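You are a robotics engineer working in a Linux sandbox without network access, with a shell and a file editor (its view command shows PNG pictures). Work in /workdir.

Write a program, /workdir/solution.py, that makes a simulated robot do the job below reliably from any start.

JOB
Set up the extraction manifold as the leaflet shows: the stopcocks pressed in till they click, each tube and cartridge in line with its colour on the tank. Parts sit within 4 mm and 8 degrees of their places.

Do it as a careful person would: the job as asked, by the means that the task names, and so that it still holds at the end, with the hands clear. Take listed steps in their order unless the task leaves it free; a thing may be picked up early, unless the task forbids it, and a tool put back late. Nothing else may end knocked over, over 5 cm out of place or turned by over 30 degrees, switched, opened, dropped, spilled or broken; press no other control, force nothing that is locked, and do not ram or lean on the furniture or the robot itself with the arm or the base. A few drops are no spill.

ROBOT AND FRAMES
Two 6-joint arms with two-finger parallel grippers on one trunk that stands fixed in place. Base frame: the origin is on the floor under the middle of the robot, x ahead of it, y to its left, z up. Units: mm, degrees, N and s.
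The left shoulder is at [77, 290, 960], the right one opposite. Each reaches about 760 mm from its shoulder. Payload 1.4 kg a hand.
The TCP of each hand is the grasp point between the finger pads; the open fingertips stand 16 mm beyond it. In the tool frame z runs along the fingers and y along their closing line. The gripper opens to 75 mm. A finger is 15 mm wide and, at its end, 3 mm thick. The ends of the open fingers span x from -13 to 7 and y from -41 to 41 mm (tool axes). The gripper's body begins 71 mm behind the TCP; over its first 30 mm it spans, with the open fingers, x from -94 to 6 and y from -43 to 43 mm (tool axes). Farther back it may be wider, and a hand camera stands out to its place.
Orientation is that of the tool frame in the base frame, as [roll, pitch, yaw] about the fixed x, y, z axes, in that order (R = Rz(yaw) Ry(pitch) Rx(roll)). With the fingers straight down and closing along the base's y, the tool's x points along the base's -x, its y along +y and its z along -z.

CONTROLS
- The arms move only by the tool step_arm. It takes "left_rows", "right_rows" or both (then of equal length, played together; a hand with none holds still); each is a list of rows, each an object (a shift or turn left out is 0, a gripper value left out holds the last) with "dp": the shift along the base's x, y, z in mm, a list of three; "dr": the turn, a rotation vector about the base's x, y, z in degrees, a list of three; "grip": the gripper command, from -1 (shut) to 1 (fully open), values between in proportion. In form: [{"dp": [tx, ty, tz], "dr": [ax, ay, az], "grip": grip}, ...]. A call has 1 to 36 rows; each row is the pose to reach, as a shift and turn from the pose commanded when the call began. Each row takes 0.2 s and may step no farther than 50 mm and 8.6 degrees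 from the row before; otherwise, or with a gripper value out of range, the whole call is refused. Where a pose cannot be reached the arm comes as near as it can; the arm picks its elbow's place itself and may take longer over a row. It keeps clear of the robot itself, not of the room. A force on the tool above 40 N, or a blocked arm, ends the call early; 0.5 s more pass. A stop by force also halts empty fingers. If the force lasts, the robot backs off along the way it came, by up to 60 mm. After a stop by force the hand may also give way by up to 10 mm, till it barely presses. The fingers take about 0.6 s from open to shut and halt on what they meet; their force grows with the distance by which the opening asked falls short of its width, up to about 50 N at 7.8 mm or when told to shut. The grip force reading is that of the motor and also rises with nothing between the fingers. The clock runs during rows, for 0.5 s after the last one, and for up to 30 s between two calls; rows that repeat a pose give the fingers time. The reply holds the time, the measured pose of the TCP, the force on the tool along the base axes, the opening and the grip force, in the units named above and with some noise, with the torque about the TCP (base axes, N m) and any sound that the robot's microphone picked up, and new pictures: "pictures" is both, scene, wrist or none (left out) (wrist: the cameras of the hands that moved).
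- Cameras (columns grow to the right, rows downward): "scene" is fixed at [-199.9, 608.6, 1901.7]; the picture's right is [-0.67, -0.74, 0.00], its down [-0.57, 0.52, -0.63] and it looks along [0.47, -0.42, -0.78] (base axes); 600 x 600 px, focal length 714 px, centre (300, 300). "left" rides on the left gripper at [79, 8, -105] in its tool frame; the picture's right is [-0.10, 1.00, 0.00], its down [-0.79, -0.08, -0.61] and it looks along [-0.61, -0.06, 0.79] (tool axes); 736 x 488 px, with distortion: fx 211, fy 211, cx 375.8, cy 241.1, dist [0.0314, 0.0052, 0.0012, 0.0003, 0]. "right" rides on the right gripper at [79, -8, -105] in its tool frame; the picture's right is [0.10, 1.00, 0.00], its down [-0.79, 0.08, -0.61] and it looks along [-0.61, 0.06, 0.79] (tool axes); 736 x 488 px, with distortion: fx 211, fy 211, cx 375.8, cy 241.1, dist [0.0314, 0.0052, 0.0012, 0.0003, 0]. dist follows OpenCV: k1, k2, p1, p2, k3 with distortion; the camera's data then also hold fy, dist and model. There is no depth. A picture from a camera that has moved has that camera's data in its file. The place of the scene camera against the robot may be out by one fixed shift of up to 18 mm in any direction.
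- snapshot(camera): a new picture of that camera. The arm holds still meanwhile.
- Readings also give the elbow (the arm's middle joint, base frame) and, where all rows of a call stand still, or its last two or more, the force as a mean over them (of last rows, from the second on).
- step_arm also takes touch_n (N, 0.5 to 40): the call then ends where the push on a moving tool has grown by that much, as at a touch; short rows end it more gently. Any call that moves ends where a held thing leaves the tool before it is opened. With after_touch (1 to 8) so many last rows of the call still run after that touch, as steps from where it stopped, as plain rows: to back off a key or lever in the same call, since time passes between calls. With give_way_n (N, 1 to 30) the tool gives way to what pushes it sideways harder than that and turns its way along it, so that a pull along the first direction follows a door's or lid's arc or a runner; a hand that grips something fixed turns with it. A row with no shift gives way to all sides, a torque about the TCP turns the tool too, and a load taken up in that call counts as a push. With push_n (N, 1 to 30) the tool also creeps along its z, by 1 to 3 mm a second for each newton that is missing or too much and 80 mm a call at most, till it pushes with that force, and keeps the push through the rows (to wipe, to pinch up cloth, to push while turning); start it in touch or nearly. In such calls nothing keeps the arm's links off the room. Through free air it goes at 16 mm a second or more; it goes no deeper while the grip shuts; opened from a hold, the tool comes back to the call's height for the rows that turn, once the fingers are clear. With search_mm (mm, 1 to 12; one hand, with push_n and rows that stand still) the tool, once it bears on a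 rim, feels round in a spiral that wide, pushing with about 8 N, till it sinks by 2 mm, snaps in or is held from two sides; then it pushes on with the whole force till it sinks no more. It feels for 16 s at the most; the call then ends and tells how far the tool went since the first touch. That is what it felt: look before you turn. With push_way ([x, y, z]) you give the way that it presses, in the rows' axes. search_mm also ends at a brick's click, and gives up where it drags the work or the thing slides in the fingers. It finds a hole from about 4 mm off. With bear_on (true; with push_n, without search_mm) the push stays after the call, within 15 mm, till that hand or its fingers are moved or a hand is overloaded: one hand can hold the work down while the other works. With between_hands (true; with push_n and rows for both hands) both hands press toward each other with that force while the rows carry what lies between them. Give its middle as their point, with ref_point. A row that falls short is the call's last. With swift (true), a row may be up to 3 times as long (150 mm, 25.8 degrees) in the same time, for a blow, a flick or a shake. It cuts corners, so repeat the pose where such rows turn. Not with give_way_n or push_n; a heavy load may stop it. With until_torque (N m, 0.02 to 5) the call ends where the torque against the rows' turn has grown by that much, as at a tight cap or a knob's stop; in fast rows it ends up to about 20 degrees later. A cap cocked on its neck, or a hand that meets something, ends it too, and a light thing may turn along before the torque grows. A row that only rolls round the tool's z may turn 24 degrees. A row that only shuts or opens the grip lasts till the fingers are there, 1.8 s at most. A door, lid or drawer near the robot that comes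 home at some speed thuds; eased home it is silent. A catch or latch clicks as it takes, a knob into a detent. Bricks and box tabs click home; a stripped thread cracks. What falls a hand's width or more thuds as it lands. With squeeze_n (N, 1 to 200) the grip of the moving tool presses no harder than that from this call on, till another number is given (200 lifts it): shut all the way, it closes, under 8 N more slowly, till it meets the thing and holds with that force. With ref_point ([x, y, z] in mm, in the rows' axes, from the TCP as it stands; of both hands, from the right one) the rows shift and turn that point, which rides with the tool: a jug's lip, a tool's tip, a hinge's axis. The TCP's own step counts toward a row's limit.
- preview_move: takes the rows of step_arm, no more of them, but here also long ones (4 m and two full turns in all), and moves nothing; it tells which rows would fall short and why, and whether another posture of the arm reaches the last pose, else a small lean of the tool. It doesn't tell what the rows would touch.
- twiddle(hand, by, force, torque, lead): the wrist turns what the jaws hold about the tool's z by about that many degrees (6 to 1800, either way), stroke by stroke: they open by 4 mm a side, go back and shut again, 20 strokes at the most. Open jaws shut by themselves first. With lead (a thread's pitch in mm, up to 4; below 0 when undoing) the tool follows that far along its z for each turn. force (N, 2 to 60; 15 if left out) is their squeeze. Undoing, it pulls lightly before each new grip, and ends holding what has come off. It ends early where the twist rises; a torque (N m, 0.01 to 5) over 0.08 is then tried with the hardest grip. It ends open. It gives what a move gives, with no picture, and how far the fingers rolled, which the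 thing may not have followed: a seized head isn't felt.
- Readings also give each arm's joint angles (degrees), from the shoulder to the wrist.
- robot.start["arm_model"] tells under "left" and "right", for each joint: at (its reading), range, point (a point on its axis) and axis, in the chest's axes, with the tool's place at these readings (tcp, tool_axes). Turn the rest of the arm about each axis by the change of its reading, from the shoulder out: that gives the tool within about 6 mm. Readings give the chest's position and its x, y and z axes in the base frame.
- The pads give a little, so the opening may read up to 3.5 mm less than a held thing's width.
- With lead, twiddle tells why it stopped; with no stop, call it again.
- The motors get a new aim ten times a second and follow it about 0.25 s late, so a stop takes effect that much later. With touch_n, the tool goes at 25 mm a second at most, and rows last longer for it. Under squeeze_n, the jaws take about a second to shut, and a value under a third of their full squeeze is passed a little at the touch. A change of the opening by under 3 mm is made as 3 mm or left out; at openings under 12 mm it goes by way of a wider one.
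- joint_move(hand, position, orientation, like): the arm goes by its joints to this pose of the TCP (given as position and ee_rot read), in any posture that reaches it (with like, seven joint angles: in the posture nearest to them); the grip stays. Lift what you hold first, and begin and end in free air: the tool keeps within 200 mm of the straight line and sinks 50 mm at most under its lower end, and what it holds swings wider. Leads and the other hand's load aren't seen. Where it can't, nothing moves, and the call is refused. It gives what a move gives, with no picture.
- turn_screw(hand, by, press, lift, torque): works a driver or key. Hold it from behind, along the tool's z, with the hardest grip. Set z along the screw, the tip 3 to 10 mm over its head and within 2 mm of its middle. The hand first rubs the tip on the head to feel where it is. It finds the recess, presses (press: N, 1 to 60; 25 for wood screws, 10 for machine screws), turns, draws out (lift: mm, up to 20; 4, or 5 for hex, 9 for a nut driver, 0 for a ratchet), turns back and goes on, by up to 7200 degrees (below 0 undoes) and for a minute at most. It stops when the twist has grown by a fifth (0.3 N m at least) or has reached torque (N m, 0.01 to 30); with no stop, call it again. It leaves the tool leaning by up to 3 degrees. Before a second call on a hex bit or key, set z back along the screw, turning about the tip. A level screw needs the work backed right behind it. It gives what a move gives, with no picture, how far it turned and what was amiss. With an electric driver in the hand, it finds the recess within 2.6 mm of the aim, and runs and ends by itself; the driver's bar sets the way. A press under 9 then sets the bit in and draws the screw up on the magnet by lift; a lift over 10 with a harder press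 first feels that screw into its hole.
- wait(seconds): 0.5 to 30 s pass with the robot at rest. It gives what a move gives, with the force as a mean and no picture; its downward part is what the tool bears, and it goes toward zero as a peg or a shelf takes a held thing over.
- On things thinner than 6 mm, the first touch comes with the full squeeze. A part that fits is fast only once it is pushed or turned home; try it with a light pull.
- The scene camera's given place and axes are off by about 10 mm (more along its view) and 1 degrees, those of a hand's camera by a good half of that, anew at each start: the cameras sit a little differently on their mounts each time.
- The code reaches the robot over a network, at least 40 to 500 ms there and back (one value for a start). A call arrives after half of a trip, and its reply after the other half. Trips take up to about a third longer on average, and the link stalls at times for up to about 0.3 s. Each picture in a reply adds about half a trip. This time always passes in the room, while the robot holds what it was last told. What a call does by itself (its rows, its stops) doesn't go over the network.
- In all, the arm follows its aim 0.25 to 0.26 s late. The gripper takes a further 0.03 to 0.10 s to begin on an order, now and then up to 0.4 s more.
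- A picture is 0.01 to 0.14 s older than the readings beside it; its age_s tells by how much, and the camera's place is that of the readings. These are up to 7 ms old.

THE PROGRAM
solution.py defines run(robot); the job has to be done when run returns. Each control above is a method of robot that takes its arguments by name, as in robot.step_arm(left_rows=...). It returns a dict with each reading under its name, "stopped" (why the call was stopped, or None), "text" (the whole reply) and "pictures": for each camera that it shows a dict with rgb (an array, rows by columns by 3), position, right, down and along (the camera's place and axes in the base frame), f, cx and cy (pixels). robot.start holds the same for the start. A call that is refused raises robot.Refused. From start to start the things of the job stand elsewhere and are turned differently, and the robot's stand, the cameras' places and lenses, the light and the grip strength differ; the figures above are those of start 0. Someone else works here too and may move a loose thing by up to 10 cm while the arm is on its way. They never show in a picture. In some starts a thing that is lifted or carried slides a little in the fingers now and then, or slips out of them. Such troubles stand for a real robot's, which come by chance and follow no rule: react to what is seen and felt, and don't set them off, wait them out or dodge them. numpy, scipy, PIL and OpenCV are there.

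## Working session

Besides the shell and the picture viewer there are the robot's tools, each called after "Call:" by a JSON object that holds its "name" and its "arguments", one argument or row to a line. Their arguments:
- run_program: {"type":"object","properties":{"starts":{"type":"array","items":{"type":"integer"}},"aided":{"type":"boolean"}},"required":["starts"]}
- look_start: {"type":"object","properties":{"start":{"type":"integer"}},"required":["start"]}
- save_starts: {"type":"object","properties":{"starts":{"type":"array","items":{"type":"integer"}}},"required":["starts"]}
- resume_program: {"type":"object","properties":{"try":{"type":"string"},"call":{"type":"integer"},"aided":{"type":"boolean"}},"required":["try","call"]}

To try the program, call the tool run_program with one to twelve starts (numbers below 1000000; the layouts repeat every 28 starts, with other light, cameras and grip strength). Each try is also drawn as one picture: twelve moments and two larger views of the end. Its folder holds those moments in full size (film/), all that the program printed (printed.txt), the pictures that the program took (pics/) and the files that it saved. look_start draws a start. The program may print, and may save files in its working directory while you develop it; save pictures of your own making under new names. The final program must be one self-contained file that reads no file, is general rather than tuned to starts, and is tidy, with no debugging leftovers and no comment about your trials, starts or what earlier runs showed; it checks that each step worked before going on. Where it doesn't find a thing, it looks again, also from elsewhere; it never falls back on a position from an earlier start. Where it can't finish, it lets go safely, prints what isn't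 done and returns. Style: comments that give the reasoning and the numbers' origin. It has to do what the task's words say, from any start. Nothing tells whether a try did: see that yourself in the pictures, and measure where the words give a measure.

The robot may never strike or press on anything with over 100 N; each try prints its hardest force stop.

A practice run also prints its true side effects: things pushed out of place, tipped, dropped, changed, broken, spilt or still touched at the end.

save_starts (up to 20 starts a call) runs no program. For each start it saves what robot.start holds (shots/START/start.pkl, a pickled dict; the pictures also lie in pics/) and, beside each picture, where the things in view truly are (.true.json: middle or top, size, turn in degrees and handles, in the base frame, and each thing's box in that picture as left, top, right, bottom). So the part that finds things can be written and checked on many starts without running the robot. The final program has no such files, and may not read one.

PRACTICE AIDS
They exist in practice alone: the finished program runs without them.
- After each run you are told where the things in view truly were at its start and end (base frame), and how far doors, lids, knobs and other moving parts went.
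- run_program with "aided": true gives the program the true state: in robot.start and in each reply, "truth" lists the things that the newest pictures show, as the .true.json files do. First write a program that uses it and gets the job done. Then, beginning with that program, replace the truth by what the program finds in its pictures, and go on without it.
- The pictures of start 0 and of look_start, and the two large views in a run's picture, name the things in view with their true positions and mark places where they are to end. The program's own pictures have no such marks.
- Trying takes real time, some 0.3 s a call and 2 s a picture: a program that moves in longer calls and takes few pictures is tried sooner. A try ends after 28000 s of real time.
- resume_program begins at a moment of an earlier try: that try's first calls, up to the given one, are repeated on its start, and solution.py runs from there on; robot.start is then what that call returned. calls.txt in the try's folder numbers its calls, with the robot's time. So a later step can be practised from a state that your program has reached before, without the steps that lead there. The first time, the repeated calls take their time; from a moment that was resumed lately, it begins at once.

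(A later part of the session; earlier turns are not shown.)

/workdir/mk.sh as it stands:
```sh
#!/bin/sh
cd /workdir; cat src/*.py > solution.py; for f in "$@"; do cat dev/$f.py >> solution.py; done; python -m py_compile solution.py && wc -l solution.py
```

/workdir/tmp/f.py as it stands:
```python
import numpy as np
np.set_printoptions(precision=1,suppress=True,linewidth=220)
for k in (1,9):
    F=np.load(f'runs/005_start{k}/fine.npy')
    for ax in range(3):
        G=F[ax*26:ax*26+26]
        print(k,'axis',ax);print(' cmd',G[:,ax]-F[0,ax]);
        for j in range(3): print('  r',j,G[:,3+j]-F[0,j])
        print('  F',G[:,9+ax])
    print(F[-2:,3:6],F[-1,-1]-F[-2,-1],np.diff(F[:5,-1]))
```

```bash
cd /workdir && cat src/e_hand.py src/f_job.py
```

```text
# ---------------------------------------------------------------- moving the hands

def hand_pose(position, heading, tilt):
    """The tool with its fingers leaning from straight down by tilt toward heading, and closing level."""
    return pose(position, np.multiply.outer(heading, Z)) @ pose(degrees=np.multiply.outer(180 - np.array(tilt), Y))


def between(start, end, spacing):
    """Poses along the straight way from start to end, at most that many mm, or a quarter as many degrees, apart."""
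    step = difference(end, start)
    count = int(max(norm(step[:3]), 4 * norm(step[3:])) / spacing) + 1
    return moved(start, np.outer(np.arange(1, count + 1) / count, step))


def clearance(poses, points, obstacles, enough):
    """For each pose of a tool, how near these points of it come to the table or an obstacle; `enough` at the most."""
    places = apply(poses, points).reshape(-1, 3)
    nearest = np.minimum(places[:, 2] - TABLE, enough)
    for shape, T in obstacles:
        corners = apply(T, np.vstack([hull.points for hull, _, _ in shape.solids]))
        near = ((places > corners.min(0) - enough) & (places < corners.max(0) + enough)).all(1)
        nearest[near] = np.minimum(nearest[near], shape.distance(apply(inverse(T), places[near]), enough))
    return nearest.reshape(len(poses), len(points)).min(1)


class Hand(Arm):
    """An arm that moves its true tool, as the filter knows it, and keeps off the things that are known."""

    def __init__(self, robot, world, name):
        super().__init__(world.belief, name, robot.start)
        self.robot, self.world = robot, world
        self.side = 1 if name == "left" else -1
        self.other = self.held = None
        self.calibrated = False
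        self.fingers = Thing(world, "fingers", finger_shape(self.width))
        self.gripper = Thing(world, "gripper", gripper_shape())
        for part in (self.fingers, self.gripper):
            part.parent, part.found = self, True
        self.finger_skin, self.gripper_skin = finger_shape(0.02).skin(4), self.gripper.shape.skin(14)

    def pose(self):
        return self.place()[0]

    def send(self, steps, width=None, **options):
        grip = {} if width is None else {"grip": float(np.clip(2 * width / OPEN - 1, -1, 1))}
        rows = [{"dp": step[:3].tolist(), "dr": step[3:].tolist(), **grip} for step in np.array(steps, float)]
        reply = self.robot.step_arm(**{self.name + "_rows": rows}, **options)
        for hand in (self, self.other):
            hand.read(reply)
        self.fingers.shape = finger_shape(self.width)
        part = self.held
        # The pads give by up to 3.5 mm; fingers that are nearer than that hold nothing.
        if part and self.width < part.girth - 5:
            self.held, self.load = None, 0
            part.fall()
            raise Setback(f"the {part.name} has slipped out of the fingers")
        return reply

    def grip(self, width):
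        return self.send(np.zeros((2, 6)), width)

    def steps_to(self, goals):
        """The rows that lead to these true poses. They count from the reading, so the arm's present sag is kept."""
        readings = inverse(self.error(self.solve(goals)[0])) @ moved(goals, -self.belief.mean[self.rest])
        return difference(readings, self.reading)

    def go(self, goal, pace=25, **options):
        """Straight to a pose, at that many mm a row."""
        while True:
            way = between(self.pose(), goal, pace)
            if self.send(self.steps_to(way[:36]), **options)["stopped"]:
                raise Setback(f"the {self.name} hand has met something on its way")
            if len(way) <= 36:
                return

    def nudge(self, T, step):
        """Shifts and turns the pose T, which rides with the tool. Two more rows let the joints stop creeping."""
        steps = self.steps_to(between(self.pose(), moved(T, step) @ inverse(T) @ self.pose(), 5))
        if self.send(np.vstack([steps, steps[-1], steps[-1]]))["stopped"]:
            raise Setback(f"the {self.name} hand is blocked")

    def settle(self, goal, within):
        """The joints stick and slip by about 1 mm, so this repeats small moves till one of them ends near enough."""
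        for _ in range(6):
            step = difference(goal, self.pose())
            if norm(step[:2]) < within and abs(step[2]) < 1 + within and norm(step[3:]) < 0.5 + within / 2:
                return
            self.nudge(self.pose(), 0.7 * step)

    def press(self):
        """Pushes straight down, harder and harder till something snaps in, and eases off. Returns whether it did.

        The wrist is twenty times as soft as the elbow, so a hand that is just sent lower pushes along its slant and
        tips the tank. Instead each joint is aimed off by what its share of an upright force takes."""
        angles, (tool, points, axes) = self.angles, self.links(self.angles[None])
        levers = np.cross(axes[0], tool[0, :3, 3] - points[0]) / 1000
        aims, demand, snapped = [tool[0]], np.zeros(3), False
        for force in np.arange(0, 34, 2.0):
            demand += 2 * Z + (0.2, 0.2, 0.4) * (force * Z - self.force)
            aim = self.links((angles - np.degrees(levers @ demand / self.STIFFNESS))[None])[0][0]
            # With its aim 140 mm or 30 degrees away the arm counts as blocked, and at 40 N it stops.
            offset = difference(aim, aims[0])
            if snapped or norm(offset[:3]) > 125 or norm(offset[3:]) > 26 or norm(self.force) > 35:
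                break
            reply = self.send(np.outer([1 / 3, 2 / 3, 1, 1, 1], difference(aim, aims[-1])))
            snapped = any(sound in str(reply.get("heard")) for sound in ("snap", "click"))
            if reply["stopped"]:
                return snapped
            aims.append(aim)
        self.send(difference(np.array(aims[::-1] + aims[:1]), aims[-1]))
        return snapped

    def skin(self, width):
        apart = np.sign(self.finger_skin[:, 1:2]) * width / 2 * Y
        return np.vstack([self.finger_skin + apart, self.gripper_skin])

    def reaches(self, poses):
        """Which poses are in reach with 12 mm to spare outward, for what the model of the arm may be out."""
        outward = unit((poses[:, :3, 3] - self.points[0]) * (1, 1, 0))
        return self.solve(pose(12 * outward) @ poses)[1] < 1

    def travel(self, goal, width=None):
        """Up, across and down, on the lowest level at which hand and load pass everything by 15 mm."""
        here, obstacles = self.pose(), self.world.obstacles(self)
        points = self.skin(max(self.width, width or 0))
        if self.held:
            points = np.vstack([points, apply(inverse(here) @ self.held.pose(), self.held.shape.skin(12))])
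        for level in max(here[2, 3], goal[2, 3]) + np.arange(0, 250, 12):
            up, over = raised(here, level - here[2, 3]), raised(goal, level - goal[2, 3])
            if clearance(between(up, over, 20), points, obstacles, 15).min() >= 15:
                break
        else:
            raise Setback(f"the {self.name} hand finds no free way")
        for leg, grip in ((up, None), (over, width), (goal, None)):
            if norm(difference(leg, self.pose())) > 5 or grip:
                self.go(leg, width=grip)

    def withdraw(self):
        """Draws the open fingers 40 mm away from what they stand around: backward if that is as free, else upward."""
        here, obstacles = self.pose(), self.world.obstacles(self)
        ways = [between(here, goal, 8) for goal in (here @ pose(-40 * Z), raised(here, 40))]
        self.go(max(ways, key=lambda way: clearance(way, self.skin(self.width), obstacles, 3).sum())[-1], 6)

    def picture(self):
        return self.world.see(self, self.send(np.zeros((1, 6)), pictures="wrist")["pictures"][self.name])

    def look(self):
        """Takes a picture and learns from it. Returns it, with the share of each thing's outline that it bears out."""
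        picture = self.picture()
        if self.held:
            self.world.follow(self, picture, self.held)
        shares = self.world.absorb(self, picture, skip=self.other.fingers)
        # The small parts are mostly white or clear and show few edges; their colour in its place proves as much.
        shares.update(dict.fromkeys(self.world.read_marks(self, picture), 1))
        return picture, shares

    def calibrate(self):
        """Finds the camera's true mount from the outline of the open fingers."""
        picture, prior = self.picture(), self.belief.mean
        for shift in grid((0, -6, 6), (0, -6, 6)):
            self.belief.mean = prior.copy()
            self.belief.mean[self.mount][:2] += shift
            cov, tally = self.world.fit(self, picture, [self.fingers], prior, 10)
            due, agree = tally[self.fingers]
            if agree > 0.85 * due:
                self.belief.cov, self.calibrated = cov, True
                return
        self.belief.mean = prior


# ---------------------------------------------------------------- the job

class Part(Thing):
    """A thing to be put in. It is gripped on an upright round piece of it."""

    def __init__(self, world, name, shape, girth, height, depth, entry, play=0.2, mass=0.0, keyed=False, falls=(0,)):
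        super().__init__(world, name, shape, play)
        self.girth = girth      # the diameter of the gripped piece
        self.height = height    # where the tool's axis crosses the part's
        self.depth = depth      # how far beyond the TCP that is
        self.entry = entry      # how far above its seat the part first meets what takes it
        self.mass = mass
        self.keyed = keyed      # whether its turn about its own axis matters
        self.falls = falls      # how far above its seat it may be let go
        self.agreed = np.inf    # how many of its edge points agreed when its hand last looked at it

    def grasp(self, heading, tilt):
        """The tool in the part's frame."""
        return hand_pose(self.height * Z, heading, tilt) @ pose(-self.depth * Z)

    def fall(self):
        self.put(None, pose(np.r_[self.pose()[:2, 3], TABLE], -90 * Z), [40, 40, 4, 1, 1, 20])
        self.found = False


# Where a hand looks from, as x, y and z from a spot on the table, heading and tilt; y and heading count outward.
VIEWS = [(-80, 0, 220, 0, 25), (-70, 100, 180, 15, 15), (-80, -170, 200, -30, 30), (-10, -40, 190, 15, 40),
         (-110, -50, 280, 0, 15), (-110, -150, 280, 0, 30), (-110, 120, 260, 0, 30), (10, 30, 260, 0, 25)]


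class Job:
    def __init__(self, robot):
        world = self.world = World()
        self.left, self.right = self.hands = [Hand(robot, world, name) for name in ("left", "right")]
        self.left.other, self.right.other = self.right, self.left
        self.tank = Thing(world, "tank", tank_shape(), 0.4)
        self.tube_board = Thing(world, "tube board", tube_board_shape(), 0.1)
        self.cartridge_board = Thing(world, "cartridge board", cartridge_board_shape(), 0.1)
        self.rack = Part(world, "rack", rack_shape(), 13.8, 100, 3, TANK_RIM - TANK_FLOOR, 0.8, 0.15, True)
        self.lid = Part(world, "lid", lid_shape(), 23.8, 55, 0, LID_UNDERSIDE, 1.0, 0.25, True)
        # Next to the tank's end walls the fingers have no room at full depth; there a tube slides the last bit.
        self.tubes = [Part(world, "tube", tube_shape(), 16, 92, 6, RACK_TOP - RACK_FLOOR, falls=(0, 6, 12)) for _ in SLOTS]
        self.stopcocks = [Part(world, "stopcock", stopcock_shape(), 12.4, 26, 7, COCK_TIP, keyed=True) for _ in SLOTS]
        self.cartridges = [Part(world, "cartridge", cartridge_shape(), 19, 63, 5, CARTRIDGE_TIP) for _ in SLOTS]
        for parts, board, y, z in ((self.tubes, self.tube_board, 0, 0), (self.cartridges, self.cartridge_board, 0, 0),
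                                   (self.stopcocks, self.cartridge_board, COCK_ROW, COCK_FOOT)):
            for part, x in zip(parts, SLOTS):
                part.put(board, pose((x, y, MAT + z)), [0.3, 0.3, 0.2, 0.3, 0.3, 2 if part.keyed else 0.02])
                part.found = True

    # ------------------------------------------------------------ finding

    def find(self, hand, things, spot, least=1):
        """Looks over the table round a spot from one place after another, till the things are found."""
        seen = set()
        for count, (x, y, z, heading, tilt) in enumerate(VIEWS):
            if count >= least and len(seen) == len(things):
                break
            view = hand_pose((spot[0] + x, spot[1] + hand.side * y, TABLE + z), hand.side * heading, tilt)[None]
            if hand.reaches(view)[0] and clearance(view, hand.skin(OPEN), self.world.obstacles(hand), 25)[0] >= 25:
                hand.travel(view[0], OPEN)
                if not hand.calibrated:
                    hand.calibrate()
                if hand.calibrated:
                    picture, shares = hand.look()
                    seen |= {thing for thing in things if thing not in seen and
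                             (shares.get(thing, 0) > 0.6 or self.world.search(hand, picture, thing))}
        if len(seen) < len(things):
            raise Setback("not found: " + ", ".join(thing.name for thing in things if thing not in seen))

    def survey(self):
        """Each hand looks over its side of the table and the middle. Four views apiece teach the arm's errors."""
        for hand, things in ((self.right, (self.cartridge_board, self.rack, self.tank)),
                             (self.left, (self.tube_board, self.lid, self.tank))):
            for thing, y, z in zip(things, (300, 300, 0), (0, MAT, 0)):
                if not thing.found:
                    thing.put(None, pose((510, hand.side * y, TABLE + z), -90 * Z), [80, 80, 0.2, 0.05, 0.05, 20])
            self.find(hand, things, (510, 300 * hand.side), 4)
            self.park(hand)

    def find_lost(self):
        for thing in self.world.things:
            if not thing.found:
                spot = thing.pose()[:2, 3]
                hand = min(self.hands, key=lambda hand: (hand.held is not None, -hand.side * spot[1]))
                self.park(hand.other)
                self.find(hand, [thing], spot)

    def lose(self, thing):
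        """Gives up a thing's place: someone may have moved it by up to 100 mm."""
        thing.loosen([55, 55, 3, 1.5, 1.5, 20 * getattr(thing, "keyed", True) + 0.02])
        thing.found = False
        raise Setback(f"the {thing.name} is not where it was")

    def look(self, hands, *expected):
        """These hands look. The expected things must show, and no loose thing in view may have left its place."""
        best = {}
        for hand in hands:
            for thing, share in hand.look()[1].items():
                best[thing] = max(share, best.get(thing, 0))
        for thing in (self.tank, self.rack, self.lid):
            if thing.parent is None and best.get(thing, 1) < 0.25:
                self.lose(thing)
        for thing in expected:
            if best.get(thing, 0) < 0.35:
                self.lose(thing)

    def park(self, hand):
        hand.travel(hand_pose((400, 330 * hand.side, 1000), 0, 30))

    # ------------------------------------------------------------ planning

    def effort(self, hand, part, T, grasps, lift, falls=(0,)):
        """For each grasp of the part at T, how awkward it is, and by how much it is best held higher."""
        poses, obstacles = T @ grasps, self.world.obstacles(part, *self.hands)
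        reached = hand.reaches(poses)
        reached[reached] = hand.reaches(raised(poses[reached], lift))
        costs = np.full((len(falls), len(poses)), np.inf)
        for cost, fall in zip(costs, falls):
            room = clearance(raised(poses[reached], fall), hand.skin(part.girth + 6), obstacles, 7)
            cost[reached] = 0.3 * (7 - room) ** 2 + 0.4 * fall
        # Near its shoulder, pointing away from it and downward, the arm is steadiest and presses best.
        outward = poses[:, :3, 3] - hand.points[0]
        askew = (heading_of(poses[:, :3, 2]) - heading_of(outward) + 180) % 360 - 180
        posture = (norm(outward, axis=1) / 250) ** 2 + (askew / 30) ** 2 + 5 * (1 + poses[:, 2, 2])
        return costs.min(0) + posture, np.array(falls)[costs.argmin(0)]

    def plan(self, part, seat):
        """Chooses hand, grasp, the part's turn at its seat and its fall: in reach at both ends and clear of all around."""
        headings, tilts = np.arange(-20, 201, 10.0), np.arange(20, 76, 5.0)
        grasps = part.grasp(*grid(tilts, headings).T[::-1])
        spins = headings - headings[:, None]
        plans = []
        for hand in self.hands:
            lift = max(seat[2, 3] + part.entry - part.pose()[2, 3], 0) + 25
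            at_pick = self.effort(hand, part, part.pose(), grasps, lift)[0].reshape(len(tilts), -1, 1)
            if np.isfinite(at_pick).any():
                at_seat, falls = (v.reshape(len(tilts), 1, -1) for v in
                                  self.effort(hand, part, seat, grasps, part.entry + 25, part.falls))
                total = at_pick + at_seat + np.where(part.keyed & (spins != 0), np.inf, 0)
                t, p, s = np.unravel_index(total.argmin(), total.shape)
                plans.append((total.min(), hand, part.grasp(headings[p], tilts[t]), spins[p, s], falls[t, 0, s]))
        cost, *best = min(plans, key=lambda plan: plan[0], default=[np.inf])
        if np.isinf(cost):
            raise Setback(f"the {part.name} or its place is out of reach")
        return best

    def watch(self, hand, part, grasp, seat):
        """Brings the idle hand's camera to where it sees the part's way in, best at right angles to the other camera."""
        stations = [part.pose()] + [raised(seat, height) for height in (0, part.entry + 20)]
        busy = [(shape, T @ grasp) for T in stations for shape in (hand.other.fingers.shape, hand.other.gripper.shape)]
        standing = self.world.obstacles(part, *self.hands)
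        place = apply(seat, (part.entry + 5) * Z)
        # The place is to lie beside and below the fingers, which fill the middle of the picture.
        distances, sideways, headings, tilts = grid((160, 200, 250, 310), (-0.9, 0, 0.9), range(-60, 16, 15), (20, 35, 50)).T
        spots = distances[:, None] * unit(np.outer(sideways, X) - 0.35 * Y + Z)
        poses = hand_pose((0, 0, 0), hand.side * headings, tilts)
        poses[:, :3, 3] = place - np.einsum("nij,nj->ni", poses[:, :3, :3], apply(hand.lens, spots))
        eyes = (poses @ hand.lens)[:, :3, 3]
        other_sight = unit((place - (seat @ grasp @ hand.other.lens)[:3, 3])[:2])
        costs = distances / 60 + 3 * (unit((place - eyes)[:, :2]) @ other_sight) ** 2
        for shape, T in standing + busy[-2:]:
            costs += 3 * shape.hides(apply(inverse(T), place), apply(inverse(T), eyes), np.zeros(len(eyes)))
        # The hand keeps short of the leaflet behind the tank, above the tank's rim, and to its own side.
        x, y, z = poses[:, :3, 3].T
        free = hand.reaches(poses) & (x < place[0] + 30) & (hand.side * (y - place[1]) > 50) & (z > TABLE + TANK_RIM + 20)
        obstacles = standing + busy + [(part.shape, T) for T in stations]
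        costs[~free] = np.inf
        costs[free] += 30 - clearance(poses[free], hand.skin(hand.width), obstacles, 30)
        hand.travel(poses[costs.argmin()])

    # ------------------------------------------------------------ the steps

    def pick(self, hand, part, grasp):
        hand.travel(raised(part.pose() @ grasp, 38), part.girth + 14)
        self.look([hand], part)
        hand.settle(raised(part.pose() @ grasp, 30), 1.5)
        hand.go(raised(part.pose() @ grasp, 1), 6)
        self.look([hand], part)
        hand.settle(part.pose() @ grasp, 0.8)
        hand.grip(0)
        if abs(hand.width - part.girth + 1) > 3:
            hand.grip(part.girth + 14)
            hand.withdraw()
            self.lose(part)
        if part.parent:
            part.parent.jolt()
        part.put(hand, inverse(hand.pose()) @ part.pose(), [0.8, 0.8, 1, 1.5, 1.5, 2 if part.keyed else 0.02])
        hand.held, hand.load, part.agreed = part, part.mass, np.inf
        hand.look()

    def carry(self, hand, T):
        part = hand.held
        hand.go(raised(hand.pose(), 45), 6)
        hand.look()
        hand.travel(T @ inverse(part.pose()) @ hand.pose())

    def lower(self, hand, seat, end):
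        """Lowers the held part to that height over its seat, steering it as it goes, unless it comes to bear first."""
        part, lag = hand.held, 0
        while lag < 6:
            step = difference(seat, part.pose())
            height = -step[2]
            if height < end + 0.7:
                break
            # Short steps where it enters and where it lands: each one also takes out some of the miss sideways.
            stride = min(2.5 if height > part.entry - 5 else np.clip(height - end - 4, 2.5, 12), height - end + 0.3)
            hand.nudge(part.pose(), np.r_[0.7 * step[:2], -stride, 0.4 * step[3:]])
            # In free air the hand lags its aim by 3 mm at the most; 6 mm is a push of some 3 N.
            lag = max(0, lag + part.pose()[2, 3] - seat[2, 3] - height + stride)
        if lag > 3:
            hand.send([np.r_[(lag - 2) * Z, 0, 0, 0]] * 3)

    def insert(self, hand, base, local, fall):
        """Lines the held part up over its seat and lowers it. Where it lands on the rim, it goes up and aims anew."""
        part = hand.held
        for attempt in range(8):
            for _ in range(4):
                self.look([hand, hand.other])
                step = difference(raised(base.pose() @ local, part.entry + 8), part.pose())
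                if norm(step[:2]) < 1.5 and abs(step[2]) < 3 and norm(step[3:]) < 1.5:
                    break
                hand.nudge(part.pose(), step)
            # Later attempts feel round in a spiral, in case the pictures mislead the same way each time.
            aside = apply(pose(degrees=137 * attempt * Z), 0.35 * max(attempt - 1, 0) * X)
            self.lower(hand, pose(aside) @ base.pose() @ local, fall + 3)
            base.jolt()
            self.look([hand, hand.other])
            if (part.pose() - base.pose() @ local)[2, 3] < fall + 5.5:
                self.lower(hand, base.pose() @ local, fall + 0.8)
                return
            hand.go(raised(hand.pose(), (base.pose() @ local - part.pose())[2, 3] + part.entry + 8), 5)
        raise Setback(f"the {part.name} does not go in")

    def release(self, hand, base, local):
        part = hand.held
        hand.held, hand.load = None, 0
        hand.grip(part.girth + 7)
        part.put(base, local, [2 * part.play, 2 * part.play, 1, 0.5, 0.5, 1.5 if part.keyed else 0.02])
        base.jolt()
        hand.withdraw()

    def set_in(self, part, base, local):
        """One try at taking a part from wherever it is to its seat on the base."""
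        self.find_lost()
        hand = part.parent
        if not isinstance(hand, Hand):
            hand, grasp, spin, fall = self.plan(part, base.pose() @ local)
            self.way = grasp, local @ pose(degrees=spin * Z), fall
        grasp, local, fall = self.way
        self.watch(hand.other, part, grasp, base.pose() @ local)
        standing = part.parent is base
        if not hand.held:
            self.pick(hand, part, grasp)
        if not (standing and part in self.stopcocks):
            self.carry(hand, raised(base.pose() @ local, part.entry + 15))
            self.insert(hand, base, local, fall)
        snapped = part not in self.stopcocks or hand.press()
        self.release(hand, base, local)
        self.look([hand, hand.other])
        miss = difference(part.pose(), base.pose() @ local)
        if not snapped:
            raise Setback("the stopcock has not clicked")
        if norm(miss[:3]) > 3.2 or norm(miss[3:]) > 6:
            raise Setback(f"the {part.name} sits {norm(miss[:3]):.1f} mm and {norm(miss[3:]):.1f} degrees off")

    def persist(self, action, *arguments):
        for tries_left in reversed(range(5)):
            try:
                return action(*arguments)
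            except Setback as setback:
                print("Setback:", setback)
                if not tries_left:
                    raise

    def matching(self, parts, port):
        """Takes from the list the first of the parts that are most like the port's label in colour."""
        colour = self.tank.votes[port].argmax()
        part = max(parts, key=lambda part: (part.votes[0].argmax() == colour or unit(part.votes[0])[colour] - 1))
        parts.remove(part)
        return part

    def assemble(self):
        """The leaflet's order. Each row is filled from its far end, so that the hand never reaches over what stands."""
        self.persist(self.survey)
        self.persist(self.set_in, self.rack, self.tank, pose(TANK_FLOOR * Z))
        tubes, cartridges = self.tubes[::-1], list(self.cartridges)
        for port in reversed(range(6)):
            self.persist(self.set_in, self.matching(tubes, port), self.rack, pose((PORTS[port], 0, RACK_FLOOR)))
        self.persist(self.set_in, self.lid, self.tank, pose(LID_SEAT * Z))
        stopcocks = self.stopcocks[::-1]
        for port, stopcock in enumerate(stopcocks):
            self.persist(self.set_in, stopcock, self.lid, pose((PORTS[port], 0, PORT_TOP - COCK_TIP)))
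        for port, stopcock in enumerate(stopcocks):
            self.persist(self.set_in, self.matching(cartridges, port), stopcock, pose((COCK_TOP - CARTRIDGE_TIP) * Z))
        for hand in self.hands:
            self.park(hand)


def run(robot):
    try:
        Job(robot).assemble()
    except (Setback, robot.Refused) as trouble:
        print("Not done:", trouble)
```

```bash
cd /workdir && cat dev/debug.py dev/resume.py dev/offl.py dev/ed.py dev/t1.py dev/vs.py; ls runs; du -sh runs; df -h /workdir | tail -1
```

```text
# ======== development hooks
import pickle, time, os, traceback, builtins
np.set_printoptions(precision=1, suppress=True, linewidth=200)
_LOG = open("log.txt", "w"); _N = [0]; _T0 = time.time()
def _p(*w):
    builtins.print(_N[0], *[np.round(x, 1) if isinstance(x, (float, np.floating)) else x for x in w], file=_LOG, flush=True)
def print(*w):
    builtins.print(_N[0], *w); _p("!!", *w)
class _Robot:
    def __init__(s, r): s.r = r; s.start = r.start; s.Refused = r.Refused; s.truth = None; s.calls = []
    def __getattr__(s, n):
        def call(**k):
            rep = getattr(s.r, n)(**k); _N[0] += 1
            if rep.get("truth"): s.truth = rep["truth"]
            extra = {a: b for a, b in rep.items() if not a.startswith(("left_", "right_", "chest", "left joints", "right joints", "stops so", "stopped in")) and a not in ("text", "pictures", "truth", "time_s", "taken") and b}
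            if "pictures" not in k or extra:
                h = "left" if "left_rows" in k else "right"; rows = k.get(h + "_rows", [{"dp": [0], "dr": [0]}])
                _p("   ", n[:4], h[0], len(rows), np.array(rows[-1]["dp"]), np.array(rows[-1]["dr"]), {a: b for a, b in k.items() if "rows" not in a} or "", "->", rep[h + "_position"], "F", rep[h + "_force"], "w", rep[h + "_width"], rep[h + "_finger_force"], ("EXTRA", extra) if extra else "")
            s.calls.append((n, k, {a: b for a, b in rep.items() if a != "pictures"}))
            return rep
        return call
def _draw(W, arm, pic, k=2):
    im = cv2.resize(pic.rgb.astype(np.uint8), None, fx=k, fy=k, interpolation=cv2.INTER_CUBIC)
    for p in W.outlines(arm.camera()[0], pic, [t for t in W.things if t.known()])[2]:
        cv2.circle(im, tuple(int(round(a)) for a in (p + .5) * k - .5), 1, (255, 0, 255), -1)
    return im[::-1, ::-1, ::-1]
_PLAIN = (int, float, bool, str, np.ndarray, np.floating, np.integer, np.bool_, tuple, type(None))
def _state(W):
    ix = lambda p: None if p is None else W.things.index(p) if isinstance(p, Thing) else p.name
    return dict(mean=W.belief.mean.copy(), cov=W.belief.cov[np.triu_indices(len(W.belief.cov))],
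                things=[(ix(t.parent), {k: (v.copy() if isinstance(v, np.ndarray) else v) for k, v in vars(t).items() if k in ("local", "found", "votes", "agreed", "lying", "snapped")}) for t in W.things],
                arms={t.parent.name: {k: getattr(t.parent, k, None) for k in ("reading", "angles", "width", "load", "grey", "lens", "calibrated", "force")} for t in W.things if t.name == "fingers"})
_picture = Hand.picture
def _picture2(self):
    pic = _picture(self)
    if DEBUG_STATE: st = _state(self.world); st["arm"] = self.name; pickle.dump(st, open("s%04d.pkl" % _N[0], "wb"))
    self._before = self.pose()
    return pic
Hand.picture = _picture2
_look = Hand.look
def _look2(self, *a, **k):
    held = self.other.held or self.held
    h0 = held and inverse(held.parent.pose()) @ held.pose()
    raw = {}; absorb = self.world.absorb
    self.world.absorb = lambda *a, **k: (raw.update(absorb(*a, **k)), dict(raw))[1]
    try: pic, shares = _look(self, *a, **k)
    finally: del self.world.absorb
    by = {}
    for t, v in raw.items(): by.setdefault(t.name[:5] + ("B" if "board" in t.name else "") + ("*" if t is held else ""), []).append(v)
    _p("  look", self.name[0], "jump", difference(self.pose(), self._before)[:3], " ".join("%s %.2f" % (n, np.median(v)) for n, v in by.items()), ("held", difference(inverse(h0) @ inverse(held.parent.pose()) @ held.pose(), np.eye(4)), int(min(held.agreed, 999))) if held else "")
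    if DEBUG_PICS: cv2.imwrite("v%04d.jpg" % _N[0], _draw(self.world, self, pic), [cv2.IMWRITE_JPEG_QUALITY, 75])
    return pic, shares
Hand.look = _look2
def _wrap(cls, name, tell):
    f = getattr(cls, name)
    def g(self, *a, **k):
        r = f(self, *a, **k); _p("*", name, *tell(self, r, *a)); return r
    setattr(cls, name, g)
def _ht(T): return int(round(heading_of(T[:3, 2]))), int(round(np.degrees(np.arccos(-T[2, 2]))))
def _room(job, r, part, seat):
    ob = job.world.obstacles(part, *job.hands); sk = r[0].skin(part.girth + 6)
    return clearance(np.array([part.pose() @ r[1], raised(seat @ pose(degrees=r[2] * Z) @ r[1], r[3])]), sk, ob, 8)
_wrap(World, "search", lambda s, r, arm, pic, t, *a: (arm.name[0], t.name, r, t.pose()[:3, 3], heading_of(t.pose()[:3, 0])))
_wrap(Job, "plan", lambda s, r, part, seat: (part.name, s.world.things.index(part), r[0].name, _ht(r[1]), "spin", r[2], "fall", r[3], "room", _room(s, r, part, seat)))
_wrap(Job, "watch", lambda s, r, hand, *a: (hand.name, hand.pose()[:3, 3], _ht(hand.pose())))
_wrap(Job, "pick", lambda s, r, hand, part, grasp: (part.name, hand.width, difference(part.pose() @ grasp, hand.pose())))
_wrap(Job, "lower", lambda s, r, hand, seat, end: (float(end), difference(hand.held.pose(), seat), hand.force))
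_wrap(Hand, "press", lambda s, r: (r, max(c[2][s.name + "_force"][2] for c in s.robot.calls[-4:]), s.force))
_wrap(Job, "set_in", lambda s, r, part, base, local: (part.name, "miss", difference(part.pose(), base.pose() @ part.local), "lid", difference(s.lid.pose(), s.tank.pose() @ pose(LID_SEAT * Z)) if s.lid.parent is s.tank else "", "rack", difference(s.rack.pose(), s.tank.pose() @ pose(TANK_FLOOR * Z))[[0, 1, 2, 5]], "real %.0f" % (time.time() - _T0)))
DEBUG_PICS = DEBUG_STATE = True
_run = run
def run(robot):
    r = _Robot(robot)
    try: _run(r)
    except Exception: _p(traceback.format_exc()); builtins.print(traceback.format_exc()[-400:])
    finally:
        pickle.dump(({k: v for k, v in robot.start.items()}, r.calls), open("calls.pkl", "wb")); builtins.print("real %.0f" % (time.time() - _T0))


def _restore(job, st):
    W = job.world; n = len(st["mean"]); C = np.zeros((n, n)); C[np.triu_indices(n)] = st["cov"]
    W.belief.mean, W.belief.cov = st["mean"].copy(), C + C.T - np.diag(np.diag(C))
    hands = {h.name: h for h in job.hands}
    for t, row in zip(W.things, st["things"]):
        p, d = row if len(row) == 2 else (row[0], dict(local=row[1], found=row[2], votes=row[3]))
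        t.parent = None if p is None else hands[p] if isinstance(p, str) else W.things[p]
        vars(t).update(d)
        if isinstance(t, Part) and isinstance(p, str): hands[p].held = t
    for name, d in st["arms"].items():
        hands[name].calibrated = True
        for k, v in d.items():
            if v is not None: setattr(hands[name], k, v)
        hands[name].fingers.shape = finger_shape(hands[name].width)
def _resumed(robot, tries):
    """tries: list of (first folder, state file); picks the one whose reading fits."""
    best = None
    for first, state in tries:
        st = pickle.load(open("/workdir/runs/" + state, "rb"))
        if "left_position" not in robot.start: best = (0, first, st); break
        d = sum(norm(st["arms"][h]["reading"][:3, 3] - robot.start[h + "_position"]) for h in ("left", "right"))
        if best is None or d < best[0]: best = (d, first, st)
    _p("resumed", best[:2])
    robot.start = pickle.load(open("/workdir/runs/" + best[1] + "/calls.pkl", "rb"))[0]
    job = Job(robot); _restore(job, best[2]); return job
"""Offline helpers: from offl import *"""
import sys, os, glob, json, pickle, time
_src = "".join(open(f).read() for f in sorted(glob.glob('/workdir/src/*.py'))) + open('/workdir/dev/resume.py').read()
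exec(compile(_src, 'all', 'exec'))
np.set_printoptions(precision=1, suppress=True, linewidth=200)
class _Fake:
    def __init__(s, start): s.start = start
def load(run, n, first=None):
    start = pickle.load(open('/workdir/runs/%s/calls.pkl' % (first or run), 'rb'))[0]
    job = Job(_Fake(start)); st = pickle.load(open('/workdir/runs/%s/s%04d.pkl' % (run, n), 'rb')); _restore(job, st)
    return job, {h.name: h for h in job.hands}[st['arm']]
def ht(T): return int(round(heading_of(T[:3, 2]))), int(round(np.degrees(np.arccos(-T[2, 2]))))
def sub(f,a,b,n=1):
    f='/workdir/'+f; s=open(f).read(); assert s.count(a)>=1,(f,a); assert n==0 or s.count(a)==1,('many',a); open(f,'w').write(s.replace(a,b))
def cut(f,a,b,new):
    """replace from the start of a up to (not including) b"""
    f='/workdir/'+f; s=open(f).read(); i=s.index(a); j=len(s) if b is None else s.index(b,i+1); open(f,'w').write(s[:i]+new+s[j:])
from offl import *
for run,n in (('006_start1',75),('006_start4',82)):
    job,_=load(run,n)
    for h in job.hands: h.travel=lambda T,*a:print('   watch',T[:3,3],ht(T))
    def go(part,base,local):
        t=time.time(); seat=base.pose()@local; r=job.plan(part,seat)
        ob = job.world.obstacles(part, *job.hands); sk = r[0].skin(part.girth + 6); s2=seat @ pose(degrees=r[2] * Z)
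        print(part.name,r[0].name,ht(r[1]),r[2:],clearance(np.array([part.pose() @ r[1], raised(s2 @ r[1], r[3])]), sk, ob, 8),'%.1fs'%(time.time()-t),end='')
        job.watch(r[0].other,part,r[1],s2); part.put(base,local,[1]*6); return r
    for p in range(5,-1,-1): go(job.tubes[p],job.rack,pose((PORTS[p],0,RACK_FLOOR)))
    go(job.lid,job.tank,pose(LID_SEAT*Z))
    for p in range(6):
        go(job.stopcocks[5-p],job.lid,pose((PORTS[p],0,PORT_TOP-COCK_TIP)))
        if p<3: go(job.stopcocks[5-p],job.lid,pose((PORTS[p],0,PORT_TOP-COCK_TIP)))
    for p in range(6): go(job.cartridges[p],job.stopcocks[5-p],pose((0,0,24)))
import sys,cv2,numpy as np
sys.path.insert(0,'/workdir/dev')
from sheet import sheet
# vs.py run box scale n n n
d=sys.argv[1];b=[int(x) for x in sys.argv[2].split(',')];k=float(sys.argv[3]);ns=sys.argv[4:]
ims=[cv2.resize(cv2.imread('/workdir/runs/%s/v%04d.jpg'%(d,int(n)))[2*b[1]:2*b[3],2*b[0]:2*b[2],::-1],None,fx=k/2,fy=k/2,interpolation=cv2.INTER_AREA if k<2 else cv2.INTER_CUBIC) for n in ns]
sheet(ims,'/workdir/tmp/s0.png',max(1,min(len(ims),int(1600//ims[0].shape[1]))),labels=ns)
003_start0
004_start0
004_start6
005_start1
005_start10
005_start11
005_start14
005_start18
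005_start19
005_start21
005_start24
005_start25
005_start27
005_start4
005_start9
006_start1
006_start4
007_start1
008_start1
009_start1
009_start4
820M	runs
/dev/vda        252G  2.4G   79G   3% /
```

```bash
cd /workdir && ./mk.sh debug
```

```text
1330 solution.py
```

Call:
{"name": "run_program", "arguments": {
  "starts": [1,4],
  "aided": true
}}

```text
start 1: the program ran to its end; ended at 1660 s after 900 calls; force stops 0; side effects: none; picture: runs/010_start1/film.png
truly, at the start (base frame, mm): manifold tank middle [529.0, 29.0, 802.0], turned -89.0 degrees; manifold rack middle [554.0, -263.0, 803.0], turned -88.0 degrees; manifold lid middle [416.0, 339.0, 780.0], turned -83.0 degrees; collection tube middle [547.0, 295.0, 798.0], turned -83.0 degrees; collection tube middle [532.0, 414.0, 798.0], turned -83.0 degrees; collection tube middle [527.0, 454.0, 798.0], turned -83.0 degrees; collection tube middle [542.0, 335.0, 798.0], turned -83.0 degrees; collection tube middle [552.0, 255.0, 798.0], turned -83.0 degrees; collection tube middle [537.0, 374.0, 798.0], turned -83.0 degrees; extraction cartridge middle [444.0, -246.0, 785.0], turned -88.0 degrees; extraction cartridge middle [447.0, -366.0, 785.0], turned -88.0 degrees; extraction cartridge middle [445.0, -286.0, 785.0], turned -88.0 degrees; extraction cartridge middle [442.0, -166.0, 785.0], turned -88.0 degrees; extraction cartridge middle [443.0, -206.0, 785.0], turned -88.0 degrees; extraction cartridge middle [446.0, -326.0, 785.0], turned -88.0 degrees; stopcock middle [373.0, -168.0, 768.0], turned -88.0 degrees
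truly, at the end (base frame, mm): manifold tank middle [529.0, 29.0, 802.0], turned -89.0 degrees; manifold rack middle [541.0, 39.0, 803.0], turned -89.0 degrees; manifold lid middle [543.0, 41.0, 869.0], turned -90.0 degrees; collection tube middle [539.0, 103.0, 804.0], turned -89.0 degrees; collection tube middle [539.0, 132.0, 804.0], turned -101.0 degrees; collection tube middle [539.0, 72.0, 804.0], turned -131.0 degrees; collection tube middle [540.0, 4.0, 804.0], turned -110.0 degrees; collection tube middle [542.0, -55.0, 804.0], turned -168.0 degrees; collection tube middle [541.0, -26.0, 804.0], turned -100.0 degrees; extraction cartridge middle [542.0, 135.0, 937.0], turned -45.0 degrees; extraction cartridge middle [542.0, 105.0, 937.0], turned -29.0 degrees; extraction cartridge middle [543.0, 7.0, 937.0], turned -60.0 degrees; extraction cartridge middle [542.0, 75.0, 937.0], turned -42.0 degrees; extraction cartridge middle [543.0, -23.0, 937.0], turned -43.0 degrees; extraction cartridge middle [543.0, -53.0, 937.0], turned -30.0 degrees; stopcock middle [539.0, -53.0, 892.0], turned -90.0 degrees
real 2268

start 4: the program ran to its end; ended at 949 s after 553 calls; force stops 0; side effects: none; picture: runs/010_start4/film.png
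truly, at the start (base frame, mm): manifold tank middle [505.0, 6.0, 802.0], turned -81.0 degrees; manifold rack middle [615.0, -305.0, 803.0], turned -82.0 degrees; manifold lid middle [467.0, 332.0, 780.0], turned -96.0 degrees; collection tube middle [585.0, 259.0, 798.0], turned -96.0 degrees; collection tube middle [598.0, 378.0, 798.0], turned -96.0 degrees; collection tube middle [602.0, 418.0, 798.0], turned -96.0 degrees; collection tube middle [589.0, 299.0, 798.0], turned -96.0 degrees; collection tube middle [581.0, 219.0, 798.0], turned -96.0 degrees; collection tube middle [593.0, 338.0, 798.0], turned -96.0 degrees; extraction cartridge middle [504.0, -300.0, 785.0], turned -82.0 degrees; extraction cartridge middle [520.0, -419.0, 785.0], turned -82.0 degrees; extraction cartridge middle [509.0, -340.0, 785.0], turned -82.0 degrees; extraction cartridge middle [493.0, -221.0, 785.0], turned -82.0 degrees; extraction cartridge middle [498.0, -261.0, 785.0], turned -82.0 degrees; extraction cartridge middle [515.0, -380.0, 785.0], turned -82.0 degrees; stopcock middle [424.0, -231.0, 768.0], turned -82.0 degrees
truly, at the end (base frame, mm): manifold tank middle [505.0, 6.0, 802.0], turned -81.0 degrees; manifold rack middle [516.0, 17.0, 803.0], turned -81.0 degrees; manifold lid middle [517.0, 20.0, 869.0], turned -81.0 degrees; collection tube middle [507.0, 80.0, 804.0], turned -102.0 degrees; collection tube middle [503.0, 110.0, 804.0], turned 177.0 degrees; collection tube middle [512.0, 50.0, 804.0], turned -132.0 degrees; extraction cartridge middle [504.0, -300.0, 785.0], turned -82.0 degrees; extraction cartridge middle [520.0, -419.0, 785.0], turned -82.0 degrees; extraction cartridge middle [509.0, -340.0, 785.0], turned -82.0 degrees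; extraction cartridge middle [493.0, -221.0, 785.0], turned -82.0 degrees; extraction cartridge middle [498.0, -261.0, 785.0], turned -82.0 degrees; extraction cartridge middle [515.0, -379.0, 785.0], turned -82.0 degrees; stopcock middle [424.0, -231.0, 768.0], turned -82.0 degrees; stopcock middle [430.0, -270.0, 768.0], turned -82.0 degrees; stopcock middle [435.0, -310.0, 768.0], turned -82.0 degrees; stopcock middle [441.0, -349.0, 768.0], turned -82.0 degrees
428 Setback: the stopcock has not clicked
463 Setback: the stopcock has not clicked
492 Setback: the stopcock has not clicked
523 Setback: the stopcock has not clicked
553 Setback: the stopcock has not clicked
553 Not done: the stopcock has not clicked
real 1244
```

View /workdir/runs/010_start1/film.png

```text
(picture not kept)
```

```bash
cd /workdir; grep -E '\* (plan|press|set_in|search|pick)|!!|EXTRA' runs/010_start1/log.txt | cut -c1-230
```

```text
4 * search r cartridge board True [ 446.9 -254.4  740. ] -85.5
4 * search r rack True [ 556.4 -246.9  748. ] -85.6
4 * search r tank True [529.6  53.9 740. ] -86.9
19 * search l tube board True [543.4 357.2 740. ] -80.7
19 * search l lid True [420.6 336.1 748. ] -80.9
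19 * search l tank True [546.7  43.2 740. ] -89.4
30 * plan rack 7 right (90, 50) spin 0.0 fall 0 room [8.  2.7]
40 * pick rack 12.9 [-2.   0.3 -1.1  0.1 -1.7  0.3]
76 * set_in rack miss [-0.4 -0.7 -0.3  0.1 -0.3  0. ] lid  rack [-0.4 -0.7 -0.3  0. ] real 145
76 * plan tube 14 left (80, 55) spin -80.0 fall 0 room [8.  5.2]
88 * pick tube 14.8 [-0.4  0.3  0.5  0.  -0.3 -0.1]
92     step l 14 [ -10.4 -305.5   -2.1] [ -0.    1.  -87.2]  -> [541.5, -41.2, 980.4] F [-1.9, 0.9, 0.4] w 14.8 51.2 ('EXTRA', {'left hand out of reach, approached as far as the arm can': "row 14 (row 14: the arm can't take that p
134 * set_in tube miss [ 0.5 -0.3 -1.7  0.5  0.7  0. ] lid  rack [-0.6 -2.  -0.7 -0.9] real 278
134 * plan tube 11 left (90, 35) spin -10.0 fall 0 room [8.  5.3]
146 * pick tube 15.2 [ 0.8  0.2 -0.5  0.2  0.6  0. ]
150     step l 16 [  -0.4 -398.8    5.5] [ -1.2  -1.1 -17.4]  -> [534.0, -14.2, 987.8] F [-0.3, 1.2, 0.2] w 14.8 51.3 ('EXTRA', {'left hand out of reach, approached as far as the arm can': "row 16 (row 16: the arm can't take that 
177 * set_in tube miss [ 0.  -0.1 -1.6  0.   0.2 -0. ] lid  rack [-0.8 -1.5 -1.  -0.5] real 368
177 * plan tube 12 left (90, 30) spin -20.0 fall 0 room [8.  5.1]
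191 * pick tube 14.8 [ 0.1  0.   0.3  0.4  0.6 -0.1]
195     step l 14 [  -3.5 -326.9   -2. ] [ -1.1  -0.4 -27.2]  -> [538.8, 23.2, 981.9] F [0.3, -0.2, -0.3] w 14.8 51.1 ('EXTRA', {'left hand out of reach, approached as far as the arm can': "row 14 (row 14: the arm can't take that 
228 * set_in tube miss [-0.1 -0.1 -1.3  0.3 -0.1  0. ] lid  rack [-0.8 -1.7 -1.  -0.2] real 478
228 * plan tube 9 left (100, 25) spin -40.0 fall 0 room [8.  6.9]
242 * pick tube 14.8 [-0.3  0.1  0.5  0.1  0.   0.1]
270 * set_in tube miss [-0.1 -0.1 -1.3  0.3 -0.3  0. ] lid  rack [-0.9 -1.6 -1.  -0.3] real 565
270 * plan tube 13 left (80, 20) spin 0.0 fall 0 room [8.  6.1]
282 * pick tube 14.8 [ 0.5 -0.3 -1.3 -0.1  0.5 -0.4]
286     step l 8 [  -8.2 -192.8   -2.8] [-0.1 -0.1 -7.2]  -> [538.5, 143.2, 983.0] F [-2.7, 0.7, -0.7] w 14.4 51.3 ('EXTRA', {'left hand out of reach, approached as far as the arm can': 'row 7 (row 7: joint 4 at its end (1 is at t
318 * set_in tube miss [-0.2  0.1 -1.5  0.2 -0.2 -0. ] lid  rack [-1.2 -1.5 -0.9 -0.3] real 667
318 * plan tube 10 left (100, 20) spin -10.0 fall 12 room [8.  2.9]
330 * pick tube 14.8 [ 0.6  0.4 -0.1  0.2  0.3  0. ]
334     step l 12 [   4.5 -280.7   -3.9] [ -0.9  -0.2 -17. ]  -> [537.1, 136.2, 978.6] F [-2.5, 1.2, -0.8] w 14.4 50.6 ('EXTRA', {'left hand out of reach, approached as far as the arm can': 'row 12 (row 12: joint 4 at its end (1 i
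358 * set_in tube miss [-0.1 -0.3 -1.5  0.4 -0.4 -0. ] lid  rack [-1.1 -1.1 -1.  -0.2] real 749
358 * plan lid 8 left (80, 30) spin 0.0 fall 0 room [8. 8.]
369 * pick lid 23.2 [-0.2  0.1 -0.6  0.1  0.1 -0. ]
396 * set_in lid miss [-0.9  0.6 -1.   0.  -0.3  0. ] lid [-0.9  0.6 -1.   0.  -0.3  0. ] rack [-1.2 -1.2 -0.8 -0.1] real 828
396 * plan stopcock 20 right (110, 55) spin 0.0 fall 0 room [6.9 7.5]
408 * pick stopcock 11.4 [ 0.1 -0.4  0.7  0.2 -0.1  0.5]
442     step r 5 [-6.  -5.3 -5.9] [-1.3  1.7  0.1]  -> [528.6, 134.3, 897.5] F [4.1, 0.5, 22.4] w 11.4 51.0 ('EXTRA', {'heard': 'snap'})
443 * press True 22.4 [-0.4 -2.2 -3. ]
447 * set_in stopcock miss [-0.1  0.1  0.2 -0.1  0.   0.2] lid [-1.7 -0.1 -0.9 -0.  -0.3  0.1] rack [-1.2 -1.2 -0.8 -0.1] real 968
447 * plan stopcock 19 right (110, 50) spin 0.0 fall 0 room [6.8 7.2]
456 * pick stopcock 11.0 [ 0.3  0.1 -0.9 -0.   0.1 -0.3]
486     step r 5 [-7.5 -6.2 -7.3] [-1.6  2.1  0.2]  -> [532.8, 104.7, 900.7] F [0.3, 0.6, 18.0] w 11.4 50.9 ('EXTRA', {'heard': 'snap'})
487 * press True 18.0 [-4.  -4.5 -0.9]
491 * set_in stopcock miss [-0.   0.1  0.2 -0.  -0.  -0.7] lid [-0.8  0.5 -0.9 -0.1 -0.3 -0.5] rack [-1.2 -1.3 -0.8 -0.1] real 1095
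491 * plan stopcock 18 right (110, 45) spin 0.0 fall 0 room [6.5 5.5]
502 * pick stopcock 11.4 [ 0.4 -0.  -1.2  0.7  0.8 -0.8]
531     step r 5 [-6.7 -5.4 -4.8] [-1.3  1.8  0.1]  -> [532.9, 74.7, 899.8] F [3.7, 1.8, 22.8] w 11.4 50.7 ('EXTRA', {'heard': 'snap'})
532 * press True 22.8 [-3.1 -3.7 -1.1]
536 * set_in stopcock miss [-0.1 -0.   0.2  0.1  0.  -0.6] lid [-1.  -0.  -1.1 -0.2 -0.2 -0.2] rack [-1.  -1.4 -0.8 -0.2] real 1238
536 * plan stopcock 17 right (110, 35) spin 0.0 fall 0 room [6.3 6.9]
538     step l 3 [ -1.  -68.6   0.2] [-0.2  0.4 -0.2]  -> [568.8, 187.8, 1065.0] F [-1.3, 1.7, -0.3] w 31.2 0.1 ('EXTRA', {'left hand out of reach, approached as far as the arm can': "row 3 (row 3: the arm can't take that pose fro
551 * pick stopcock 11.4 [-0.7 -0.1  0.5 -0.3 -0.4  0.4]
586     step r 5 [-6.1 -3.4 -4.2] [-0.8  1.6  0. ]  -> [536.6, 6.1, 900.5] F [-0.3, 0.1, 20.5] w 11.4 50.7 ('EXTRA', {'heard': 'snap'})
587 * press True 20.5 [2.3 1.9 0.7]
591 * set_in stopcock miss [-0.1 -0.   0.1  0.1 -0.  -0.4] lid [ 0.1  0.6 -1.1 -0.1 -0.3 -0.5] rack [-1.  -1.4 -0.8 -0.2] real 1410
591 * plan stopcock 16 right (110, 30) spin 0.0 fall 0 room [6.3 7. ]
600 * pick stopcock 11.4 [ 0.6 -0.3  0.4  0.2 -0.4 -0.9]
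633     step r 5 [-5.7 -3.1 -4.2] [-0.7  1.6  0. ]  -> [539.2, -22.5, 904.5] F [1.4, 0.5, 17.3] w 11.4 50.7 ('EXTRA', {'heard': 'snap'})
634 * press True 17.3 [0.9 0.5 2.7]
638 * set_in stopcock miss [-0.1 -0.1  0.2  0.1 -0.2 -0.3] lid [ 0.3  0.7 -1.1 -0.1 -0.3 -0.6] rack [-1.  -1.4 -0.7 -0.2] real 1557
638 * plan stopcock 15 right (110, 30) spin 0.0 fall 0 room [6.3 7. ]
655 * pick stopcock 11.4 [ 0.8  0.1  0.1  0.   0.1 -0.3]
686     step r 5 [-3.9 -1.1 -3.1] [-0.3  1.1  0. ]  -> [537.9, -53.3, 901.1] F [-0.2, -0.9, 21.1] w 11.4 51.1 ('EXTRA', {'heard': 'snap'})
687 * press True 21.1 [-1.8  0.   1.5]
691 * set_in stopcock miss [-0.1 -0.   0.3  0.  -0.1  0.2] lid [ 0.6  1.2 -1.   0.  -0.4 -0.4] rack [-1.  -1.4 -0.7 -0.2] real 1707
691 * plan cartridge 23 right (100, 60) spin 30.0 fall 0 room [8. 8.]
702 * pick cartridge 17.5 [ 0.3 -0.6 -8.8  0.8  1.  -0.3]
731 * set_in cartridge miss [-0.2 -0.1 -0.7  0.3 -0.   0. ] lid [ 0.4  1.3 -1.  -0.  -0.3 -0.4] rack [-1.  -1.4 -0.7 -0.3] real 1808
731 * plan cartridge 26 right (80, 55) spin 70.0 fall 0 room [8.  5.3]
742 * pick cartridge 17.5 [ 0.   0.5 -0.4  0.2  0.2 -0.1]
746     step r 20 [ 99.8 473.8   3.6] [ 0.3  0.6 67.8]  -> [544.3, 97.4, 1045.2] F [2.5, 1.3, 0.6] w 17.1 51.1 ('EXTRA', {'right hand out of reach, approached as far as the arm can': 'row 20 (row 20: the arm is stretched; short by
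763 * set_in cartridge miss [ 0.1 -0.5 -0.7 -0.1  0.2 -0. ] lid [ 0.8  1.2 -0.9 -0.1 -0.3 -0.1] rack [-1.  -1.4 -0.7 -0.3] real 1896
763 * plan cartridge 21 right (100, 50) spin 50.0 fall 0 room [8.  5.7]
774 * pick cartridge 17.5 [-0.1  0.1 -0.5 -0.2  0.2  0.2]
778     step r 11 [100.7 243.8   1. ] [-0.6  0.7 47.6]  -> [541.4, 62.7, 1054.9] F [-0.6, -1.2, 1.4] w 17.5 50.8 ('EXTRA', {'right hand out of reach, approached as far as the arm can': 'row 11 (row 11: the arm is stretched; short 
794 * set_in cartridge miss [ 0.1 -0.2 -0.6  0.3  0.   0. ] lid [-0.   1.1 -1.  -0.  -0.2 -0.3] rack [-1.  -1.5 -0.7 -0.3] real 1971
794 * plan cartridge 24 right (90, 40) spin 30.0 fall 0 room [8. 8.]
806 * pick cartridge 17.9 [ 0.3 -0.1 -0.6  0.1  0.   0.1]
827 * set_in cartridge miss [-0.1  0.1 -0.7 -0.1 -0.1  0. ] lid [ 0.2  0.9 -1.  -0.  -0.4 -0.4] rack [-0.9 -1.5 -0.7 -0.3] real 2073
827 * plan cartridge 22 right (100, 40) spin 50.0 fall 0 room [8.  5.5]
838 * pick cartridge 17.1 [ 0.9  0.   0.5  0.4  0.3 -0.3]
842     step r 9 [102.3 186.3  -2. ] [-0.2  1.  48.8]  -> [538.5, -35.1, 1045.4] F [2.9, 0.5, 0.8] w 17.1 50.8 ('EXTRA', {'right hand out of reach, approached as far as the arm can': "row 9 (row 9: the arm can't take that pose fro
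863 * set_in cartridge miss [-0.2  0.1 -0.7 -0.1 -0.  -0. ] lid [ 0.4  0.5 -0.9 -0.  -0.3 -0.3] rack [-1.  -1.5 -0.7 -0.3] real 2178
863 * plan cartridge 25 right (90, 40) spin 60.0 fall 0 room [8.  5.7]
875 * pick cartridge 17.9 [ 0.4  0.3 -1.1 -0.3  0.4 -0. ]
879     step r 12 [ 99.4 273.2  -1.1] [ 0.1  1.2 58.3]  -> [543.7, -61.5, 1054.9] F [-2.1, -1.0, 0.1] w 17.9 50.9 ('EXTRA', {'right hand out of reach, approached as far as the arm can': "row 12 (row 12: the arm can't take that pos
897 * set_in cartridge miss [ 0.   0.1 -0.6 -0.   0.2 -0. ] lid [-0.1  0.5 -1.  -0.  -0.3 -0.3] rack [-1.  -1.5 -0.7 -0.3] real 2263
```

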